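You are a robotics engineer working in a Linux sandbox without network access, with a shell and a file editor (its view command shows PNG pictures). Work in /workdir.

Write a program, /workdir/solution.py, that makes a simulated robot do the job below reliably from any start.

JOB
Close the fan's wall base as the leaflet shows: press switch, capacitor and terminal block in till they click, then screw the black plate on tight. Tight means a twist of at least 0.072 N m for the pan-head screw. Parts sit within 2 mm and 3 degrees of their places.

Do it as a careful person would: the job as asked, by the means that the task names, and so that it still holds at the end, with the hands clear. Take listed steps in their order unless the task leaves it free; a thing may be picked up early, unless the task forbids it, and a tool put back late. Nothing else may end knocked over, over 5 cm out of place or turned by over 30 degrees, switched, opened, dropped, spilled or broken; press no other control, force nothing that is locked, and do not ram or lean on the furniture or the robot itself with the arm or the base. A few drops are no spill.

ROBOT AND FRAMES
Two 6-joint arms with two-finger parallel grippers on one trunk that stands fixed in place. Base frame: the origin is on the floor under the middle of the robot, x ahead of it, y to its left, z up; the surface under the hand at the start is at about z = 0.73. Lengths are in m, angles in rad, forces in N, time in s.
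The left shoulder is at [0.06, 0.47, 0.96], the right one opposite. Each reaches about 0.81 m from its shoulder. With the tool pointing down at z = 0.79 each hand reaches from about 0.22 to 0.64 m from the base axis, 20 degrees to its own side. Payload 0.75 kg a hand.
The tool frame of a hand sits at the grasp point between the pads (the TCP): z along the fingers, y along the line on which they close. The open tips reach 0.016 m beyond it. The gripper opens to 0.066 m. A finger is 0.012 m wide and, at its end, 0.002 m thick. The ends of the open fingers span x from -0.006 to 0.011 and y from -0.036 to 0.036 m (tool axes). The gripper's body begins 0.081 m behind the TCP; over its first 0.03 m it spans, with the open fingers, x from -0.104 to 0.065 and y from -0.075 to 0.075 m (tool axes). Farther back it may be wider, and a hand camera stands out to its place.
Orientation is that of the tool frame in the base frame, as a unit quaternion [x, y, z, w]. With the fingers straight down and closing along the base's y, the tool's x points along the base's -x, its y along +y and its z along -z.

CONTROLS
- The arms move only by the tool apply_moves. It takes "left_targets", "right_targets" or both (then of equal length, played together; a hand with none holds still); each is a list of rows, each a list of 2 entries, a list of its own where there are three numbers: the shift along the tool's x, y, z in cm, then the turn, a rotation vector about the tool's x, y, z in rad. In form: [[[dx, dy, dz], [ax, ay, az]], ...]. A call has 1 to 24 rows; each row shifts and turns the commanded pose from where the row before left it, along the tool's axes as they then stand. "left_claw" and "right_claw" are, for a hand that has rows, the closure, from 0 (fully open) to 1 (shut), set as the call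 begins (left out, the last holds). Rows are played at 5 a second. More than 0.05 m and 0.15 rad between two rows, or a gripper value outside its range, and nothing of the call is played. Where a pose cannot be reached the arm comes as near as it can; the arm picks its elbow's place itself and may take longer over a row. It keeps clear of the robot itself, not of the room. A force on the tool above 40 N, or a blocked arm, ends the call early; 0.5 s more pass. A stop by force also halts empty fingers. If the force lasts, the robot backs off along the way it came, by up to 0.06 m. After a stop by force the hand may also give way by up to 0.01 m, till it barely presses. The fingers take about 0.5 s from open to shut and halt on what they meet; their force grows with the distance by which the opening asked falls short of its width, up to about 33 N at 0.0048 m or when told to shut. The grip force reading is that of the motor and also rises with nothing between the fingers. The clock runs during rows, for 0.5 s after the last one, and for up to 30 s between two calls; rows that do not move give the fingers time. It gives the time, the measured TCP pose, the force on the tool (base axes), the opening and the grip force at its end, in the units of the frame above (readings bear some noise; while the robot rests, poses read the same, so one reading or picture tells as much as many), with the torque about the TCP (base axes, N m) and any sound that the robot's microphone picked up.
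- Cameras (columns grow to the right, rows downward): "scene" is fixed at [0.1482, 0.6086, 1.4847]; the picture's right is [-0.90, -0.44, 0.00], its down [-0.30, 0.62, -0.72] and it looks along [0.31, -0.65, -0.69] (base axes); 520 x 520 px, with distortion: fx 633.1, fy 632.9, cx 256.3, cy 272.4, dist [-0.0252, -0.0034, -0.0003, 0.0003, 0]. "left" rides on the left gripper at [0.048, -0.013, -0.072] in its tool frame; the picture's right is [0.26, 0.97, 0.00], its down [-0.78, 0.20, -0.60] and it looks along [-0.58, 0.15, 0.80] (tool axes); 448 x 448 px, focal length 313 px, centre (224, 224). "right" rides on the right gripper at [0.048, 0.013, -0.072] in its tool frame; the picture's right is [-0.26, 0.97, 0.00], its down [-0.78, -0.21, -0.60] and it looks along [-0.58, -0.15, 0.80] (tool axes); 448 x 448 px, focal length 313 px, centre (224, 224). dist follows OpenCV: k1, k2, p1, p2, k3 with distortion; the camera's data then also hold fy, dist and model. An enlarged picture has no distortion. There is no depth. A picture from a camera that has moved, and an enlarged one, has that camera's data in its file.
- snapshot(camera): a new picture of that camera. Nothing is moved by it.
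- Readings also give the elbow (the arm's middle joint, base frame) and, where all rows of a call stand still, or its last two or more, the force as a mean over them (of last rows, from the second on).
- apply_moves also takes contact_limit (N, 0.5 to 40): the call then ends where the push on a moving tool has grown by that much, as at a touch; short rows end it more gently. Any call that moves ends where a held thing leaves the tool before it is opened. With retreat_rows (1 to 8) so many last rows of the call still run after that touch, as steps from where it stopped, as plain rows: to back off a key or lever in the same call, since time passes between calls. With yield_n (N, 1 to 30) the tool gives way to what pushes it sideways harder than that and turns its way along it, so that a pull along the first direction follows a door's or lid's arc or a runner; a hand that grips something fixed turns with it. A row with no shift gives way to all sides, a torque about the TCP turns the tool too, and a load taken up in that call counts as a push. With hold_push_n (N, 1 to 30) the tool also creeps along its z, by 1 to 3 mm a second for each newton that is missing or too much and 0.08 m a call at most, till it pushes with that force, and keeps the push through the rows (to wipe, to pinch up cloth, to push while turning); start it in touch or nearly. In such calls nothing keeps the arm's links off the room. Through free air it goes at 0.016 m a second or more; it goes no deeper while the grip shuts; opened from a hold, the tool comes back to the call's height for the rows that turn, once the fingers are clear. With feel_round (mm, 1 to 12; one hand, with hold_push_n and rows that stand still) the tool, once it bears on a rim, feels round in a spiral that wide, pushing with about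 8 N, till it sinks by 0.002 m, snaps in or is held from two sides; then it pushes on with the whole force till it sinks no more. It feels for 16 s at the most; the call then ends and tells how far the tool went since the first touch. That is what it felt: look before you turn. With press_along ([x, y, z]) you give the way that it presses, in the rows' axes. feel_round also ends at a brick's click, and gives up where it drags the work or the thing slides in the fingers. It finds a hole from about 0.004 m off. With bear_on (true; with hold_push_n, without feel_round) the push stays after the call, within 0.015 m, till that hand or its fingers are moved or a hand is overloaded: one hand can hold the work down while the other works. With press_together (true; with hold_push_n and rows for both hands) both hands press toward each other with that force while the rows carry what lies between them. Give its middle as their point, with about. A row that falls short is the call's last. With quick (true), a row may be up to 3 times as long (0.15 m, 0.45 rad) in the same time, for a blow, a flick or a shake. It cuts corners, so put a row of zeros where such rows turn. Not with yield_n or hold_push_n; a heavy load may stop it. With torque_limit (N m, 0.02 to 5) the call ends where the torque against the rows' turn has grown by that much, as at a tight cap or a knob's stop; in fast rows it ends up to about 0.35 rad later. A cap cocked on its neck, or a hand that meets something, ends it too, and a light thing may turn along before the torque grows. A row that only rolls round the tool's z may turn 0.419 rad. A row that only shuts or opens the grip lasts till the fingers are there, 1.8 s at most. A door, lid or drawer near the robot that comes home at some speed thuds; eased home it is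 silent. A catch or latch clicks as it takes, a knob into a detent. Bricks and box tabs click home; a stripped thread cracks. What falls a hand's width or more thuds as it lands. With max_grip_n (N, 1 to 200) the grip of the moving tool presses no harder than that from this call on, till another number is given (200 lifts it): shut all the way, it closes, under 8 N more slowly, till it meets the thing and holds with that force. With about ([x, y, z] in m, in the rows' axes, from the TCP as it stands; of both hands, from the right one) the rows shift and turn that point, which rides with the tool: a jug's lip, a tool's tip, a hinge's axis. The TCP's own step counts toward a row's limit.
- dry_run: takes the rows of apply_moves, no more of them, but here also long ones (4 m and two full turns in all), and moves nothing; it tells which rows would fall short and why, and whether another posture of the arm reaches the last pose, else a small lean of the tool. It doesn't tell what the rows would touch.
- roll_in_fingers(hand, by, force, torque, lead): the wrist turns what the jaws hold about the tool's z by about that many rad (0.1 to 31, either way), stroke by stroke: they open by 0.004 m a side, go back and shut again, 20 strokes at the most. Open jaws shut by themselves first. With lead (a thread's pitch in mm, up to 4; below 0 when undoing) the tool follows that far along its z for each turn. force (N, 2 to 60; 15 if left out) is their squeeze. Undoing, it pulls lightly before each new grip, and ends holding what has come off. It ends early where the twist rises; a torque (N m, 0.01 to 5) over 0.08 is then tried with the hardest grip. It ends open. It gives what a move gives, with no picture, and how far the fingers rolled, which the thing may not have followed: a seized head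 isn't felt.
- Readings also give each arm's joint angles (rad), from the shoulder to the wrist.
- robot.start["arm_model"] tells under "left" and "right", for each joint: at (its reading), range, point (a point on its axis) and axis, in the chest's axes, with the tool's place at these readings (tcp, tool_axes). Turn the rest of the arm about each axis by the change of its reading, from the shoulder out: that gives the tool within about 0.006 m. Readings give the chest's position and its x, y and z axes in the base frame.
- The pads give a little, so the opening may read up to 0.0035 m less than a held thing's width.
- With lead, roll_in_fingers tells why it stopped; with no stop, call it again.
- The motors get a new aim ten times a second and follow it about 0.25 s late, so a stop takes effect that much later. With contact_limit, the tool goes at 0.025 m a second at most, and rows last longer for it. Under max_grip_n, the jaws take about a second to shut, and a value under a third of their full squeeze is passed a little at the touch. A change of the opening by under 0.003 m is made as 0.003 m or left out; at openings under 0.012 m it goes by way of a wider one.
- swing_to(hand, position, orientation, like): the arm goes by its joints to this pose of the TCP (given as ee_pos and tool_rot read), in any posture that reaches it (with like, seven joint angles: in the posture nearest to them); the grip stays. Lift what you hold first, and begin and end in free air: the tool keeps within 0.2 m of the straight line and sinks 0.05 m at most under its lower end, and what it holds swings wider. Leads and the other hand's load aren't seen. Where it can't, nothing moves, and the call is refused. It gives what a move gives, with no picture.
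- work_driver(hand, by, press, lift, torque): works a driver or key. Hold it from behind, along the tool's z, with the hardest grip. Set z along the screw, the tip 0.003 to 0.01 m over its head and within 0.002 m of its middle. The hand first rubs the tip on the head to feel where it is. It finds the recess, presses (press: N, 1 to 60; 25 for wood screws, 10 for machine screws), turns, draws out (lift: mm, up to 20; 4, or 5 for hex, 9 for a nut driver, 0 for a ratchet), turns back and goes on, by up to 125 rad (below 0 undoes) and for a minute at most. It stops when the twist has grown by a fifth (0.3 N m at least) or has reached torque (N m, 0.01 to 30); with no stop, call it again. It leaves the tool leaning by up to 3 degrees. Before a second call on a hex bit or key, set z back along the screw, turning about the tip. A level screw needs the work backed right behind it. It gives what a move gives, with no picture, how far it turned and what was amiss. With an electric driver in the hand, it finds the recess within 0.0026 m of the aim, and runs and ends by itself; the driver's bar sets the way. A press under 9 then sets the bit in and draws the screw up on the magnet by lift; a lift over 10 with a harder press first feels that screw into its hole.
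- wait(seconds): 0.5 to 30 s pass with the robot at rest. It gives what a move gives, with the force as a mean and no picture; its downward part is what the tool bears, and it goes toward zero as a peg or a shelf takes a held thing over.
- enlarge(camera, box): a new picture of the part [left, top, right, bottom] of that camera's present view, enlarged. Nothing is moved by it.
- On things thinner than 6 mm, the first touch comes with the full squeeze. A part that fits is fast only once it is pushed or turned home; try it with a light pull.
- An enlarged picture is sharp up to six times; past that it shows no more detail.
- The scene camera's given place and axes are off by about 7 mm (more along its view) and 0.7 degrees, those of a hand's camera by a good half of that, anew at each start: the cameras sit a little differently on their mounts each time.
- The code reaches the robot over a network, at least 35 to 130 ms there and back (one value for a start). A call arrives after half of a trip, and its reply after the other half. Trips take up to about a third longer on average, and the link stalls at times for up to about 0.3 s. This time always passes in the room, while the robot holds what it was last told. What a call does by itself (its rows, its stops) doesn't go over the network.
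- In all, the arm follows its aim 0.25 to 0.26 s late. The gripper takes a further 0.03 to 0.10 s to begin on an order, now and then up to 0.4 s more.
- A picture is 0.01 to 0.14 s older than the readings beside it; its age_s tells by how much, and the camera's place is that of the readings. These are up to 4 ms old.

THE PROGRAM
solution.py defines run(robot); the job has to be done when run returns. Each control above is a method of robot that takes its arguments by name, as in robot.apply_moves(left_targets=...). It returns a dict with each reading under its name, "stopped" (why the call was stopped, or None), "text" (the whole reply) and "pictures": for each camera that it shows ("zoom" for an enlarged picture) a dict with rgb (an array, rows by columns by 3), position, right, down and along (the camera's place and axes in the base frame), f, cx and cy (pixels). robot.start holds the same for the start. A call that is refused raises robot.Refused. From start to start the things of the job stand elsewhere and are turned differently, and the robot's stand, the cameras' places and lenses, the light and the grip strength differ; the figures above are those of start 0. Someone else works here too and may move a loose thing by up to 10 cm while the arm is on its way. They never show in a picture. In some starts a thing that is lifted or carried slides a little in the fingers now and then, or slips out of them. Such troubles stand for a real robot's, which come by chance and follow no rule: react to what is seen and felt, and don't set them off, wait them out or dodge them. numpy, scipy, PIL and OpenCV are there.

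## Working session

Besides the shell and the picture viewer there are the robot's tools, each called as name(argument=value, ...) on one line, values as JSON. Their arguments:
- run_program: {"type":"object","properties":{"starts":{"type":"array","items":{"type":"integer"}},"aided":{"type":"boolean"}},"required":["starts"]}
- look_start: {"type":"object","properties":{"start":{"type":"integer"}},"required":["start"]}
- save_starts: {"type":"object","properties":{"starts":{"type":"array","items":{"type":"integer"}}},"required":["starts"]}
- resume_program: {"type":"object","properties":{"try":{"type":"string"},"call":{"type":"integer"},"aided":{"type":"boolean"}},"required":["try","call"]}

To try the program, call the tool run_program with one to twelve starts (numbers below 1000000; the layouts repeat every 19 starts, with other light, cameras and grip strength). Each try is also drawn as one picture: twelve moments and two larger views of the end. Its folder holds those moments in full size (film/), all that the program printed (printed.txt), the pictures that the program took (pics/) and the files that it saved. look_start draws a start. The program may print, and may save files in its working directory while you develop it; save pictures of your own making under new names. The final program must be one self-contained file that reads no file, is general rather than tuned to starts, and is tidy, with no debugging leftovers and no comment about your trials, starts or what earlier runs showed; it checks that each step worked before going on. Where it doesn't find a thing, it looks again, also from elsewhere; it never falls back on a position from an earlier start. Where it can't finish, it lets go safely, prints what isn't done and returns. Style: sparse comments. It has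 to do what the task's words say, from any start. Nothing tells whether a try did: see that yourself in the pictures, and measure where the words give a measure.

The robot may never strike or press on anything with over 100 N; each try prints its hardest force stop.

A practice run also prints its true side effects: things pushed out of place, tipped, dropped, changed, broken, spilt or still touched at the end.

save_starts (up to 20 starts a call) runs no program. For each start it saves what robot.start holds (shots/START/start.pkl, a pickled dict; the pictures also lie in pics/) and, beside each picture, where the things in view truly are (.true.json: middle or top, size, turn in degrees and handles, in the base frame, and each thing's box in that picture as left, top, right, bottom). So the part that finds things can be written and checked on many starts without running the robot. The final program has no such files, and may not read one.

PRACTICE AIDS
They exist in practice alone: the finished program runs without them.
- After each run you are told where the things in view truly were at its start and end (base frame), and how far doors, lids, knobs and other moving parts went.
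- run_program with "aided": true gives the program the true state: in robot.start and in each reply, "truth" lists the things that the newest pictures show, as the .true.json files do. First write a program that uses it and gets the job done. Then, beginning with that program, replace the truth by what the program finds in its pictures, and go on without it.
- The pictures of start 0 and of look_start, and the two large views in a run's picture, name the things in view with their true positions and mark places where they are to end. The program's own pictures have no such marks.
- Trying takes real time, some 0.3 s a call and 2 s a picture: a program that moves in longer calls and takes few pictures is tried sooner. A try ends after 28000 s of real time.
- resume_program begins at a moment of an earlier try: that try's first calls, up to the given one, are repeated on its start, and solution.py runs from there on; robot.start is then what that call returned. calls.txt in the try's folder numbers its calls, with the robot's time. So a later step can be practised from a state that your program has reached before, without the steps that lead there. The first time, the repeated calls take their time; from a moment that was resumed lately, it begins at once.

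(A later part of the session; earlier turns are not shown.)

```bash
cd /workdir && cat mk.py && cat ed.py && cat tmp/dv.py && wc -l lib/*.py
```

```text
"""mk.py [--final] [extra files]: concatenates lib/[a-y]_*.py (+extras) into solution.py (or OUT=...)"""
import sys,glob,re,os
args=sys.argv[1:]; final='--final' in args; args=[a for a in args if a!='--final']
ck=[a for a in args if a.endswith('.ck')]; args=[a for a in args if a not in ck]
files=sorted(glob.glob('/workdir/lib/[a-y]_*.py'))+([] if final else ['/workdir/lib/z_dev.py'])+args
out='\n'.join(open(f).read().rstrip('\n')+'\n\n' for f in files)
import base64
if not final: out+='STATE=%r\n'%(base64.b64encode(open(ck[0],'rb').read()) if ck else None)
if final: out=''.join(l for l in out.splitlines(True) if not l.rstrip().endswith('# dbg'))
open(os.environ.get('OUT','/workdir/solution.py'),'w').write(out.rstrip('\n')+'\n')
def sub(p,*pairs):
    p='/workdir/lib/'+p if '/' not in p else p; s=open(p).read()
    for a,b in zip(pairs[::2],pairs[1::2]):
        assert s.count(a)==1,(p,a,s.count(a)); s=s.replace(a,b)
    open(p,'w').write(s)
def redef(p,name,text):
    """replace a def/class (by its header start) with text"""
    p='/workdir/lib/'+p; L=open(p).read().split('\n'); i=[k for k,l in enumerate(L) if l.lstrip().startswith(name)]; assert len(i)==1,(name,i); i=i[0]
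    ind=len(L[i])-len(L[i].lstrip()); j=i+1
    while j<len(L) and (not L[j].strip() or len(L[j])-len(L[j].lstrip())>ind): j+=1
    while not L[j-1].strip(): j-=1
    if not text.strip():
        while j<len(L) and not L[j].strip(): j+=1
        L[i:j]=[]
    else: L[i:j]=text.strip('\n').split('\n')
    open(p,'w').write('\n'.join(L).rstrip('\n')+'\n')
IMS=[]
def peek(rig,P,tag,r=0.02,move=None,arm=None,d=(0.17,0.21,0.25,0.3)):
    arm=arm or rig.right
    if move is not None:
        for dist in d:
            try: rig.look(arm,P,dist,side=move); break
            except Trouble: pass
    s=Shot(rig.robot,arm); v=s.zoom(P,r); keep(rig,s,tag)
    im=overlay(v,k=1); im=(255*(im/255.)**.7).astype(np.uint8); cv2.putText(im,tag,(5,20),0,.7,(255,0,0),2); IMS.append(im); return s
def truth(rig,near=None):
    for t in SPY[0].truth or []:
        if 'screw' in str(t.get('name')) and 'driver' not in str(t.get('name')): log('   truth',t)
def run(robot):
    LOGF[0]=open('out.txt','w'); robot=Spy(robot); job=restore(robot) if STATE else Job(robot)
    try: main(robot,job,job.rig)
    except Exception:
        import traceback; log(traceback.format_exc())
    finally:
        if IMS: sheet('sheet.png',IMS,3 if len(IMS)<10 else 4)
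        pickle.dump(KEPT,open('log.pkl','wb')); log('end',robot.n,robot.time)
   118 lib/a_geom.py
   147 lib/b_arm.py
   285 lib/c_vision.py
    66 lib/d_things.py
   159 lib/d_types.py
    80 lib/e_world.py
   321 lib/f_rig.py
   174 lib/g_bench.py
   181 lib/h_hand.py
   182 lib/i_plate.py
   208 lib/i_screws.py
   220 lib/j_job.py
    63 lib/z_dev.py
  2204 total
```

```bash
cd /workdir && cat lib/a_geom.py lib/b_arm.py
```

```text
"""Closes the fan's wall base: three parts pressed in, the plate laid on and screwed tight."""
import itertools
import re

import cv2
import numpy as np
from scipy.linalg import block_diag
from scipy.spatial.transform import Rotation

MM = 1e-3
DEG = np.pi / 180
X, Y, Z = np.eye(3)
TABLE = 0.73


class Trouble(Exception):
    """A step that did not work."""


# Geometry

def rot(v):
    return cv2.Rodrigues(np.asarray(v, float))[0]


def frame(p=(0, 0, 0), R=np.eye(3)):
    T = np.eye(4)
    T[:3, :3], T[:3, 3] = R, p
    return T


def flat_frame(x, y, yaw=0.0, z=TABLE):
    return frame((x, y, z), rot(Z * yaw))


def from_twist(x):
    return frame(x[:3], rot(x[3:]))


def twist(T):
    return np.r_[T[:3, 3], Rotation.from_matrix(T[:3, :3]).as_rotvec()]


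def inv(T):
    return np.linalg.inv(T)


def carry(T, points):
    return np.asarray(points) @ np.swapaxes(T[..., :3, :3], -1, -2) + (T[:3, 3] if T.ndim == 2 else T[:, None, :3, 3])


def moved(T, by):
    T = T.copy()
    T[..., :3, 3] += by
    return T


def blend(A, B, share):
    return A @ from_twist(twist(inv(A) @ B) * share)


def yaw_of(T):
    return np.arctan2(T[1, 0], T[0, 0])


def norm(v):
    return np.linalg.norm(v, axis=-1)


def unit(v):
    return v / (norm(v)[..., None] + 1e-12)


def angle(a, b):
    return np.arccos(np.clip((unit(a) * unit(b)).sum(-1), -1, 1))


def wrap(a):
    return (a + np.pi) % (2 * np.pi) - np.pi


def heading(a):
    return np.array([np.cos(a), np.sin(a), 0.0])


def box(xs, ys, zs):
    """Corners of a box given in mm."""
    return np.array(list(itertools.product(xs, ys, zs))) * MM


def drum(radius, zs, x=0, y=0, n=24):
    """Corners of an upright cylinder given in mm."""
    a = np.arange(n) * 2 * np.pi / n
    return np.vstack([np.c_[x + radius * np.cos(a), y + radius * np.sin(a), np.full(n, z)] for z in zs]) * MM


def line(a, b, n):
    """Points and tangents along a straight edge given in mm."""
    a, b = np.array(a) * MM, np.array(b) * MM
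    return np.c_[a + (b - a) * ((np.arange(n) + 0.5) / n)[:, None], np.tile(unit(b - a), (n, 1))]


def arc(centre, radius, n, start=0.0, end=2 * np.pi):
    a = start + (end - start) * (np.arange(n) + 0.5) / n
    return np.c_[(centre + radius * np.c_[np.cos(a), np.sin(a), 0 * a]) * MM, -np.sin(a), np.cos(a), 0 * a]


def outline(corners, n):
    return np.vstack([line(a, b, n) for a, b in zip(corners, np.roll(corners, -1, 0))])


def oblong(x, y, z, half_x, half_y, n):
    return outline([(x + a * half_x, y + b * half_y, z) for a, b in ((1, -1), (1, 1), (-1, 1), (-1, -1))], n)


def reverse(edges):
    return edges * [1, 1, 1, -1, -1, -1]

# The arms

LOW = np.array([-3.054, -1.815, 0.42, -3.054, 0.25, -3.054])
HIGH = np.array([3.054, 1.2217, 3.1067, 3.054, 2.199, 3.054])
STIFFNESS = np.array([200, 360, 330, 105, 100, 25.0])
SAG = np.array([0, 2.8, 3.0, 9.5, 9.8, 18]) * 1e-3
STICTION = np.array([5.2, 8, 9.7, 2.6, 2.8, 4]) * 1e-3
UPPER_ARM, FOREARM, HAND = np.array([0.05955, 0, 0.3]), 0.3, 0.1997
MOUNTS = {"left": (0.0483, -0.0128, -0.0729, -0.5440, -0.4187, 1.2639),
          "right": (0.0483, 0.0128, -0.0726, -0.4487, -0.5825, 1.7595)}
WIDEST = 0.066
LIMB_POINTS = 9
TIP = np.array([3.7, 0, 15.4]) * MM
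DOWN = np.diag([-1.0, 1, -1])


def leaning(toward, lean, roll=0.0):
    """Tool axes: pointing down, leaning toward a heading, rolled about the fingers."""
    return rot(Z * toward) @ rot(-Y * lean) @ DOWN @ rot(Z * roll)


class Arm:
    """Kinematics and servo model of one arm. Its joint vectors are the motors' readings."""

    def __init__(self, side, start):
        self.side = side
        self.sign = -1.0 if side == "left" else 1.0
        self.shoulder = np.array(start["chest position"]) + (0.06, -0.47 * self.sign, 0)
        self.mount = from_twist(np.array(MOUNTS[side]))
        self.errors = np.r_[np.zeros(13), 0.2 * self.sign, 0, -3.3 * self.sign, -0.8, 0, 0] * 1e-3
        self.white, self.f = np.ones(3, np.float32), start["pictures"][side]["f"]
        self.trim, self.lead = np.zeros((3, 6)), np.zeros(6)
        self.held, self.lens_found = None, False
        self.read(start)
        self.command = self.q.copy()

    def chain(self, q):
        """Joint axes, points on them and the tool's pose."""
        R, p = np.eye(3), self.shoulder
        axes, points = [], []
        links = (0 * Z, UPPER_ARM, FOREARM * Z, 0 * Z, 0 * Z, HAND * Z)
        for a, axis, link in zip(q, (self.sign * Z, Y, Y, self.sign * Z, Y, self.sign * Z), links):
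            axes.append(R @ axis)
            points.append(p)
            R = R @ rot(axis * a)
            p = p + R @ link
        return np.array(axes), np.array(points), frame(p, R)

    def jacobian(self, q, point=(0, 0, 0)):
        axes, points, T = self.chain(q)
        return np.c_[np.cross(axes, carry(T, point) - points), axes].T

    def weight(self, q):
        """Gravity's torque on each joint."""
        axes, p, T = self.chain(q)
        mass = np.array([0, 0.79, 0.32, 0.41, 0.115, 0.6])
        centres = np.array([p[0], p[1] + 0.68 * (p[2] - p[1]), p[2] + 0.35 * (p[3] - p[2]), p[2] + 0.84 * (p[3] - p[2]),
                            p[3] + 0.047 * T[:3, 2], carry(T, (-0.022, 0, -0.09))])
        moment = np.cumsum((mass[:, None] * centres)[::-1], 0)[::-1] - np.cumsum(mass[::-1])[::-1, None] * p
        return -9.81 * (moment[:, 1] * axes[:, 0] - moment[:, 0] * axes[:, 1])

    def solve(self, T):
        """True joint angles for one or many poses, NaN beyond reach."""
        R = T[..., :3, :3]
        w = T[..., :3, 3] - HAND * R[..., 2] - self.shoulder - self.errors[18] * Z
        a, b, crank = norm(UPPER_ARM), FOREARM, np.arctan2(UPPER_ARM[0], UPPER_ARM[2])
        cosine = ((w ** 2).sum(-1) - a * a - b * b) / (2 * a * b)
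        bend = np.arccos(np.where(abs(cosine) <= 1, cosine, np.nan))
        pan = np.arctan2(w[..., 1], w[..., 0])
        rise = np.arctan2(norm(w[..., :2]), w[..., 2]) - np.arctan2(b * np.sin(bend), a + b * np.cos(bend))
        pitch = rise + bend
        along = np.stack([np.cos(pan) * np.sin(pitch), np.sin(pan) * np.sin(pitch), np.cos(pitch)], -1)
        across = np.stack([-np.sin(pan), np.cos(pan), 0 * pan], -1)
        M = np.stack([np.cross(across, along), across, along], -2) @ R
        return np.stack([self.sign * pan, rise - crank, bend + crank, self.sign * np.arctan2(M[..., 1, 2], M[..., 0, 2]),
                         np.arccos(np.clip(M[..., 2, 2], -1, 1)), self.sign * np.arctan2(M[..., 2, 1], -M[..., 2, 0])], -1)

    def slack(self, T):
        """How far the poses lie from the nearest joint limit; negative beyond reach."""
        q = self.solve(T) - self.errors[:6]
        return np.nan_to_num(np.minimum(q - LOW, HIGH - q).min(-1), nan=-1.0)

    def joints(self, T):
        if self.slack(T) < 0:
            raise Trouble(f"a place is beyond the {self.side} arm's reach")
        q = self.solve(T)
        return q - self.errors[:6] - self.errors[6:12] * self.weight(q - self.errors[:6])

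    def pose(self, q=None, errors=None):
        """Where the tool truly is at these readings."""
        q = self.q if q is None else q
        e = self.errors if errors is None else errors
        return moved(self.chain(q + e[:6] + e[6:12] * self.weight(q))[2], e[18] * Z)

    def limbs(self, q):
        """Points along the middle of the forearm and the wrist."""
        _, p, T = self.chain(q + self.errors[:6])
        return np.vstack([np.linspace(p[2], p[3], LIMB_POINTS - 2), p[3] + np.outer([0.04, 0.08], T[:3, 2])])

    def lens(self, errors=None):
        return moved(from_twist((self.errors if errors is None else errors)[12:18]) @ moved(self.mount, -TIP), TIP)

    def read(self, reply):
        """Take the coarse joint readings and sharpen them with the tool's reading."""
        q = np.delete(reply[self.side + "_joint angles"], 2)
        T = self.chain(q)[2]
        turn = (Rotation.from_quat(reply[self.side + "_tool_rot"]) * Rotation.from_matrix(T[:3, :3].T)).as_rotvec()
        weights = np.repeat([8, 0.5], 3)
        miss = np.r_[reply[self.side + "_ee_pos"] - T[:3, 3], turn] * weights
        J = self.jacobian(q) * weights[:, None]
        self.q = q + np.linalg.solve(J.T @ J + np.eye(6), J.T @ miss)
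        self.gap = reply[self.side + "_finger_gap"]
        self.squeeze = reply[self.side + "_gripper_force"]

    def band(self, q):
        """How far a command leads each joint before friction lets it move."""
        return STICTION + np.array([0, 0.9e-3, 0, 0, 0, 0]) * abs(self.weight(q))

    def aim(self, q, way):
        """The command under which the joints come to rest at q, each arriving the given way."""
        return q - SAG * self.weight(q) + way * self.band(q) + self.trim[way.astype(int), np.arange(6)]

    def rows_to(self, command):
        """How many rows it takes to get to a command."""
        if np.array_equal(command[:5], self.command[:5]):
            return 1 + int(abs(command[5] - self.command[5]) / 0.4)
        step = twist(inv(self.chain(self.command)[2]) @ self.chain(command)[2])
        return 1 + int(max(norm(step[:3]) / 0.04, norm(step[3:]) / 0.12))

    def shift_for(self, step, point):
        """The plain shift of the command that carries a point of the tool by a small step."""
        slope, J, band = np.linalg.inv(self.jacobian(self.command))[:, :3], self.jacobian(self.q, point), self.band(self.q)
        best = step
        for pitch in (1.2, 0.4, 0.12):
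            shifts = best + pitch * MM * np.array(list(itertools.product(range(-7, 8), repeat=3)))
            lead = self.lead + shifts @ slope.T
            going = (lead - np.clip(lead, -band, band)) @ J.T
            cost = norm(going[:, :3] - step) + 0.012 * norm(going[:, 3:]) + 0.03 * norm(shifts - step)
            best = shifts[cost.argmin()]
        return best

    def learn(self, q, way):
        """Trim the servo model by what the last free move fell short."""
        miss = np.clip(q - self.q, -0.006, 0.006)
        self.trim[way.astype(int), np.arange(6)] += 0.7 * miss * (way != 0)
        self.trim = np.clip(self.trim, -0.012, 0.012)
```

```bash
cd /workdir && cat lib/c_vision.py lib/d_things.py
```

```text
# Pictures

def sample(image, uv):
    flat = np.asarray(uv, np.float32).reshape(-1, 2)
    grid = np.vstack([flat, np.zeros((512 - len(flat) % 512, 2), np.float32)]).reshape(-1, 512, 2)
    values = cv2.remap(image, grid, None, cv2.INTER_LINEAR, borderMode=cv2.BORDER_REPLICATE)
    return values.reshape((-1,) + image.shape[2:])[:len(flat)].reshape(uv.shape[:-1] + image.shape[2:])


def blur(image, sigma):
    return cv2.GaussianBlur(image, (0, 0), sigma)


def finger_sections(gap, side):
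    """Corners of a finger's cross-sections, from its tip to its root, in the tool's frame."""
    sections = ((15.4, -1.2, 8.6, 0, 2.4), (-25, -16, 16.8, 4, 19.8), (-42, -22, 21, 6, 27), (-50, -25, 27, 6.5, 29),
                (-58, -27, 28, 7, 30), (-81, -24, 22, 8, 32))
    return np.array([box((x0, x1), side * (np.array((y0, y1)) + gap / 2 / MM), (z,)) for z, x0, x1, y0, y1 in sections])


TONES = {
    "light": lambda r, g, b, level: (b / level) ** 1.3,
    "dark": lambda r, g, b, level: -((r + g + b) / 3 / level) ** 1.3,
    "grey": lambda r, g, b, level: np.clip(np.log((b + 12) / (r + 12)), -0.45, -0.05) * 2.5,
    "yellow": lambda r, g, b, level: (r + g - 2.8 * b) / 2 / level,
    "blue": lambda r, g, b, level: (b - r) / level,
    "any": lambda r, g, b, level: np.log(np.dstack([r + 20, b + 20, ((b + 15) / (r + 15)) ** 1.5])) * 0.6,
}


class View:
    """A picture with its camera's pose."""

    def __init__(self, picture, pose, white=1.0):
        self.rgb = picture["rgb"].astype(np.float32) / white
        self.size = len(self.rgb)
        self.f = picture["f"]
        self.centre = np.array([picture["cx"], picture["cy"]]) - 0.5
        self.pose = pose
        self.hidden = np.zeros(self.rgb.shape[:2], np.uint8)
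        self.tones = {}

    def tone(self, name):
        if name not in self.tones:
            self.tones[name] = TONES[name](*cv2.split(blur(self.rgb, 0.8)), blur(self.rgb.mean(2), 9) + 15)
        return self.tones[name]

    def detail(self, points):
        """How sharply the picture changes at some points."""
        if "detail" not in self.tones:
            scale = self.scale(points.mean(0)) * MM
            slope = np.gradient(blur(self.tone("any"), 0.2 * scale), axis=(0, 1))
            self.tones["detail"] = blur(np.minimum(np.sqrt(np.square(slope).sum((0, 3))) * scale, 0.5), 0.7 * scale)
        return sample(self.tones["detail"], self.project(points))

    def local(self, points):
        return (points - self.pose[:3, 3]) @ self.pose[:3, :3]

    def project(self, points):
        v = self.local(points)
        return self.centre + self.f * v[..., :2] / np.maximum(v[..., 2:], 0.004)

    def scale(self, point):
        """Pixels per metre at a point."""
        return self.f / max(self.local(point)[2], 0.01)

    def rays(self, uv):
        v = (np.asarray(uv) - self.centre) / self.f
        return np.concatenate([v, np.ones(v.shape[:-1] + (1,))], -1) @ self.pose[:3, :3].T

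    def on_level(self, uv, z):
        rays = self.rays(uv)
        return self.pose[:3, 3] + rays * (z - self.pose[2, 3]) / np.minimum(rays[..., 2:], -1e-3)

    def mask(self, solids, grow=0):
        mask = np.zeros_like(self.hidden)
        for corners in solids:
            uv = np.clip(self.project(corners), -2e4, 2e4)
            cv2.fillConvexPoly(mask, cv2.convexHull(np.round(uv * 8).astype(np.int32)), 1, shift=3)
        if grow >= 1:
            mask = cv2.dilate(mask, cv2.getStructuringElement(cv2.MORPH_ELLIPSE, (2 * int(grow) + 1,) * 2))
        return mask

    def hide_fingers(self, tool, gap, margin):
        pieces = [carry(tool, s[i:i + 2].reshape(-1, 3))
                  for s in (finger_sections(gap, -1), finger_sections(gap, 1)) for i in range(4)]
        self.hidden = self.mask(pieces, 2 + min(margin * self.f / 0.09, 25))

    def shows(self, uv, border=1):
        inside = (uv.min(-1) >= border) & (uv.max(-1) < self.size - 1 - border)
        u = np.clip(uv, 0, self.size - 1).astype(int)
        return inside & (self.hidden[u[..., 1], u[..., 0]] == 0)

    def find_edges(self, points, tangents, tone, reach):
        """Where, across each edge, the tone rises most toward its left; with normals and strengths."""
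        uv = self.project(points)
        along = unit(self.project(points + 1e-4 * tangents) - uv)
        normal = np.c_[along[:, 1], -along[:, 0]]
        steps = np.linspace(-reach - 1, reach + 1, int(min(4 * reach, 40)) + 5)
        across = uv[:, None] + normal[:, None] * steps[:, None]
        profile = sum(sample(self.tone(tone), across + k * along[:, None]) for k in (-1.2, 0, 1.2)) / 3
        spacing = steps[1] - steps[0]
        rise, steps = (profile[:, 2:] - profile[:, :-2]) / (2 * spacing), steps[1:-1]
        rise = norm(rise) if rise.ndim == 3 else rise
        peaks = (rise[:, 1:-1] >= rise[:, 2:]) & (rise[:, 1:-1] >= rise[:, :-2])
        k = np.argmax(peaks * rise[:, 1:-1] * np.exp(-0.5 * (steps[1:-1] / reach) ** 2), 1) + 1
        i = np.arange(len(k))
        a, b, c = rise[i, k - 1], rise[i, k], rise[i, k + 1]
        offset = steps[k] + spacing * np.clip(0.5 * (a - c) / np.minimum(a - 2 * b + c, -1e-9), -1, 1)
        found = uv + normal * offset[:, None]
        return found, normal, b * peaks[i, k - 1] * self.shows(found)


def fit(edges, views, T, spread, reaches, guess=None, floor=0.025):
    """Fit a model's pose to the edges in some views.

    edges(view, T) lists (tone, points and tangents in the model's frame); spread is the covariance of T, as a twist
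    in that frame; reaches are the search widths in m. Gives the pose, its information and the share of edges met.
    """
    first, prior = T, np.linalg.inv(spread)
    T = T if guess is None else guess
    information, share = np.zeros((6, 6)), 0.0
    for reach in reaches:
        matches, total = [], 0
        for view in views:
            for tone, E in edges(view, T):
                E = E[view.shows(view.project(carry(T, E[:, :3])), 3)]
                if len(E):
                    points = carry(T, E[:, :3])
                    pixels = max(1.5, reach * view.scale(points.mean(0)))
                    found, normal, strength = view.find_edges(points, E[:, 3:] @ T[:3, :3].T, tone, pixels)
                    ok = strength > floor
                    matches.append((view, E[ok, :3], found[ok], normal[ok], pixels))
                    total += len(E)
        if total < 8:
            return T, np.zeros((6, 6)), 0.0
        for _ in range(3):
            information, gradient, met = np.zeros((6, 6)), np.zeros(6), 0
            for view, P, found, normal, pixels in matches:
                v = view.local(carry(T, P))
                miss = ((view.centre + view.f * v[:, :2] / v[:, 2:] - found) * normal).sum(1)
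                pull = np.c_[normal, -(normal * v[:, :2]).sum(1) / v[:, 2]] * view.f / v[:, 2:]
                pull = pull @ view.pose[:3, :3].T @ T[:3, :3]
                J = np.c_[pull, np.cross(P, pull)]
                weight = 1 / (1 + (3 * miss / pixels) ** 2) ** 1.5 / (0.5 * pixels) ** 2
                information += J.T @ (J * weight[:, None])
                gradient += J.T @ (miss * weight)
                met += (abs(miss) < 0.6 * pixels).sum()
            T = T @ from_twist(-np.linalg.solve(information + prior, gradient + prior @ twist(inv(first) @ T)))
        share = met / total
    return T, information, share


def spread_of(shift, turn):
    return np.diag(np.r_[np.ones(3) * shift, np.ones(3) * turn] ** 2)


def spread_along(T, axes, sigmas):
    """The spread of a pose, given along the axes of another frame."""
    R = block_diag(*[T[:3, :3].T @ axes[:3, :3]] * 2)
    return R @ np.diag(sigmas) ** 2 @ R.T


def finger_edges(gap):
    edges = []
    for side in (-1, 1):
        corners = np.array([(16.8, 19.7, -25), (8.8, 2.9, 14.2), (7.6, -0.1, 15.35), (-0.2, -0.1, 15.4),
                            (-1.85, 0.1, 13.6), (-23.2, 6.13, -45)])
        corners = (corners + Y * gap / 2 / MM) * (1, side, 1)
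        E = np.vstack([line(corners[0], corners[1], 24), line(corners[2], corners[3], 12), line(corners[4], corners[5], 36)])
        edges.append(E if side > 0 else reverse(E))
    return np.vstack(edges)


def match_fingers(view, edges):
    """The shift of the tool under which its fingers' outline lies best on a view's edges."""
    tone = blur(view.tone("dark"), 1.5)
    steps = np.arange(-9, 9.1, 0.9) * MM
    shifts = np.array(list(itertools.product(steps, repeat=3)))
    uv = view.project(edges[::2, :3] + shifts[:, None])
    along = unit(view.project(edges[::2, :3] + 1e-4 * edges[::2, 3:]) - view.project(edges[::2, :3]))
    normal = 2 * np.c_[along[:, 1], -along[:, 0]]
    rise = np.clip(sample(tone, uv + normal) - sample(tone, uv - normal), -0.3, 0.3)
    return frame(shifts[np.argmax((rise * view.shows(uv)).sum(1))])


def silhouette(view, T, solids, spacing=5):
    """Each convex solid's share of the outline of their union, as edges in the model's frame."""
    hulls = []
    for corners in solids:
        uv = view.project(carry(T, corners))
        order = cv2.convexHull(uv.astype(np.float32), clockwise=True, returnPoints=False)[:, 0]
        hulls.append((corners[order], uv[order]))
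    edges = []
    for i, (corners, uv) in enumerate(hulls):
        run = np.r_[0, np.cumsum(norm(np.roll(uv, -1, 0) - uv))]
        at = np.arange(spacing / 2, min(run[-1], 4000), spacing)
        k = np.searchsorted(run, at) - 1
        side = (np.roll(corners, -1, 0) - corners)[k]
        points = corners[k] + side * ((at - run[k]) / (run[k + 1] - run[k]))[:, None]
        seen, keep = view.project(carry(T, points)), np.ones(len(at), bool)
        for _, other in hulls[:i] + hulls[i + 1:]:
            along = unit(np.roll(other, -1, 0) - other)
            keep &= ((seen[:, None] - other) * np.c_[along[:, 1], -along[:, 0]]).sum(-1).min(1) < -1
        edges.append(np.c_[points, unit(side)][keep])
    return edges


def overhead(view, centre, half, pitch):
    """Pixels of a view under a level square grid: rows run along y, columns along x."""
    steps = np.arange(-half, half + pitch / 2, pitch)
    points = np.stack(np.broadcast_arrays(steps[None], steps[:, None], 0.0), -1) + centre
    return points, view.project(points)


def match_level(view, solids, tone, poses, top, window, pitch=2 * MM):
    """Slide each pose level through a window; gives the one whose outline lies best on edges, and its score."""
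    best, half, n = (0.0, poses[0]), window + 0.17, int(window / pitch)
    for z in {round(T[2, 3], 4) for T in poses}:
        centre = np.r_[poses[0][:2, 3], z + top]
        points, uv = overhead(view, centre, half, pitch)
        image = blur(sample(view.tone(tone), uv), 1.2)
        seen = cv2.erode(view.shows(uv).astype(np.uint8), np.ones((5, 5)))
        slope = np.stack(np.gradient(image)[::-1], -1) * seen[..., None]
        slope /= norm(slope)[..., None] + 0.04
        for T in (T for T in poses if round(T[2, 3], 4) == z):
            E = np.vstack(silhouette(view, T, solids, 8 * MM * view.scale(centre)))
            a, b = (view.on_level(view.project(carry(T, E[:, :3] + k * E[:, 3:])), centre[2]) for k in (0, MM))
            cells = np.clip(np.round((a - points[0, 0])[:, :2] / pitch), n, len(image) - n - 1).astype(int)
            inward = unit(np.cross(Z, b - a))[:, :2].astype(np.float32)
            score = sum(slope[v - n:v + n + 1, u - n:u + n + 1] @ w for (u, v), w in zip(cells, inward)) / len(E)
            v, u = np.unravel_index(score.argmax(), score.shape)
            if score.max() > best[0]:
                best = score.max(), moved(T, np.array([u - n, v - n, 0]) * pitch)
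    return best[1], best[0]


def edge_maps(view, tone, centre, pitch, half):
    """How plainly the tone rises in each of 16 directions, on a grid of pixels round a point."""
    step = pitch * view.scale(centre)
    uv = view.project(centre) + step * np.dstack(np.meshgrid(*[np.arange(-half, half + 1)] * 2))
    image = np.atleast_3d(sample(blur(view.tone(tone), 0.6 * step), uv))
    slope = np.stack(np.gradient(image, axis=(0, 1))[::-1], -1)
    size, seen = np.sqrt((slope ** 2).sum((2, 3))), cv2.erode(view.shows(uv).astype(np.uint8), np.ones((3, 3)))
    maps = []
    for a in np.arange(16) * np.pi / 8:
        rise = slope @ heading(a)[:2]
        rise = norm(rise) if image.shape[2] > 1 else np.maximum(rise[..., 0], 0)
        plain = np.where(seen, (rise / (size + 1e-6)) ** 6 * size / (size + 0.05), 0.3)
        maps.append(blur(plain.astype(np.float32), 0.7))
    return maps


def match(views, edges, poses, size, window, pitch):
    """Shift each pose through a window; gives the scores and the poses that lie best on the views' edges, best first."""
    centre, n = poses[0][:3, 3], int(norm(np.array(window)) / pitch) + 1
    half = n + int(size / pitch)
    shifts = np.stack(np.meshgrid(*[np.arange(-w, w + 1e-6, 1.5 * pitch) for w in window]), -1).reshape(-1, 3)
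    totals = np.zeros((len(poses), len(shifts)), np.float32)
    for view in views:
        maps, origin, step = {}, view.project(centre), pitch * view.scale(centre)
        column, row = np.clip(np.round((view.project(centre + shifts) - origin) / step) + n, 0, 2 * n).astype(int).T
        for T, total in zip(poses, totals):
            score, count = np.zeros((2 * n + 1,) * 2, np.float32), 0
            for tone, E in edges(view, T):
                if tone not in maps:
                    maps[tone] = edge_maps(view, tone, centre, pitch, half)
                a, b = (view.project(carry(T, E[:, :3] + k * E[:, 3:])) for k in (0, 1e-4))
                ways = np.round(np.arctan2(a[:, 0] - b[:, 0], b[:, 1] - a[:, 1]) * 8 / np.pi).astype(int)
                for (u, v), way in zip(np.clip(np.round((a - origin) / step) + half, n, 2 * half - n).astype(int), ways):
                    score += maps[tone][way % 16][v - n:v + n + 1, u - n:u + n + 1]
                count += len(E)
            total += cv2.dilate(score, np.ones((3, 3)))[row, column] / (count + 4) / len(views)
    best = [(total.max(), moved(T, shifts[total.argmax()])) for T, total in zip(poses, totals)]
    return sorted(best, key=lambda item: -item[0])


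def blobs(view, tone, sigma, floor, covered):
    """Pixels where a tone stands out from its surroundings, the strongest first."""
    image, seen = view.tone(tone), (1 - (view.hidden | covered)).astype(np.float32)
    near, far = (blur(image * seen, s) / (blur(seen, s) + 0.01) for s in (sigma, 2.5 * sigma))
    response = (near - far) * (blur(seen, sigma) > 0.7)
    v, u = np.nonzero((response > floor) & (response == cv2.dilate(response, np.ones((int(3 * sigma) | 1,) * 2))))
    log("blobs", tone, np.sort(response[v, u])[::-1][:8])  # dbg
    return np.c_[u, v][np.argsort(-response[v, u])]
# The things of the job. The housing's frame lies on the table under the middle of its rim, y toward the wide end.

RIM, BOSS_TOP, SEAT_FLOOR = 62, 57, 30
BOSSES = ((-43, 92), (43, 92), (-22, -98), (22, -98))


def pear(inset, z, n=1):
    """Edges along the housing's outline, inset by some mm."""
    wide, narrow = np.array([0, 60.5, z]), np.array([0, -84.5, z])
    slant = np.arcsin(24 / 145)
    right, left, R, r = heading(-slant), heading(np.pi + slant), 68 - inset, 44 - inset
    return np.vstack([arc(wide, R, 30 * n, -slant, np.pi + slant), line(wide + R * left, narrow + r * left, 18 * n),
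                      arc(narrow, r, 18 * n, np.pi + slant, 2 * np.pi - slant),
                      line(narrow + r * right, wide + R * right, 18 * n)])


SHELL = np.vstack([pear(0, RIM)[:, :3], pear(2, 19)[:, :3]])


def open_housing_edges(filled):
    edges = [pear(0, RIM, 2)]
    for x, y in BOSSES:
        edges += [arc(np.array([x, y, BOSS_TOP]), 6.5, 16), reverse(arc(np.array([x, y, BOSS_TOP]), 4, 14))]
    for y, offset in ((60.5, 11.5), (6, 12.5), (-48, 14.5))[filled:]:
        edges += [reverse(oblong(0, y + side * offset, SEAT_FLOOR, 3, 3, 3)) for side in (-1, 1)]
    return np.vstack(edges)


def find_shell(view, expected, spread, unsure):
    """A rough pose of the housing from its outline."""
    turns = np.arange(-2.5, 2.6, 0.25 if spread[5, 5] > 0.01 else 0.5) * min(np.sqrt(spread[5, 5]), 0.15)
    lifts = np.arange(-2, 3) * min(np.sqrt(spread[2, 2]), 0.012)
    guess = expected
    for window in (min(3 * unsure + 0.01, 0.2), 0.012):
        poses = [flat_frame(*guess[:2, 3], yaw_of(expected) + a, TABLE + z) for a in turns for z in lifts]
        guess, _ = match_level(view, [SHELL], "grey", poses, RIM * MM, window)
    return fit(lambda v, T: [("grey", *silhouette(v, T, [SHELL]))], [view], expected, spread, np.array([7, 5, 3]) * MM, guess)[0]


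BOARD_TOP, STRIP_TOP, STAND_TOP = 9, 19, 29
PLANK = box((-95, 95), (-445, 415), (0, BOARD_TOP))
STRIP = box((-18, 8), (182.5, 327.5), (BOARD_TOP, STRIP_TOP))
STAND = box((42, 68), (177, 203), (BOARD_TOP, STAND_TOP))
STAND_HOLE = np.array([55, 190, STAND_TOP])


def board_edges(view, T):
    """The board's upper edges that face away from the camera, and the holes in its fixtures."""
    rim = oblong(0, -15, BOARD_TOP, 95, 430, 70)
    rim = rim[(np.cross(Z, rim[:, 3:]) * (carry(inv(T), view.pose[:3, 3]) - rim[:, :3])).sum(1) > 0]
    holes = [arc(np.array([-5, 195 + 40 * i, STRIP_TOP]), 2.6, 10) for i in range(4)] + [arc(STAND_HOLE, 3.9, 12)]
    return [("light", rim[abs(rim[:, 1]) > 0.15]), ("dark", np.vstack(holes))]


DRIVER = [box((-66, -58), (186, 290), (14, 24)), box((-79, -45), (286, 395), (BOARD_TOP, 40))]
FIXTURES = [PLANK, STRIP, STAND, *DRIVER, box((-86, -38), (330, 370), (15,)), box((-11, 11), (128, 142), (39,)),
            *(drum(13, (39,), side * x, y) for side in (-1, 1) for x, y in ((72, 60), (46, -103)))]
INSIDE = [pear(0, 24)[:, :3], box((-14, 14), (-150, -128), (55,)), *(drum(6.5, (BOSS_TOP,), *boss) for boss in BOSSES),
          box((-21, 21), (39, 82), (38,)), box((-12, 12), (-72, 28), (38,))]


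PLATE_TOP = 60
HANGER = box((-15, 15), (-15, 35), (PLATE_TOP, 75))
LID = [np.vstack([pear(3.5, z)[:, :3] for z in (BOSS_TOP, PLATE_TOP)]), HANGER]
LID_EDGES = [("dark", pear(3.5, PLATE_TOP, 2)), ("light", oblong(0, 80, 60.3, 15, 28, 12))]
CLOSED_EDGES = [("light", pear(0, RIM, 2)), ("dark", pear(3.1, RIM - 1.2, 2)), LID_EDGES[1]]
```

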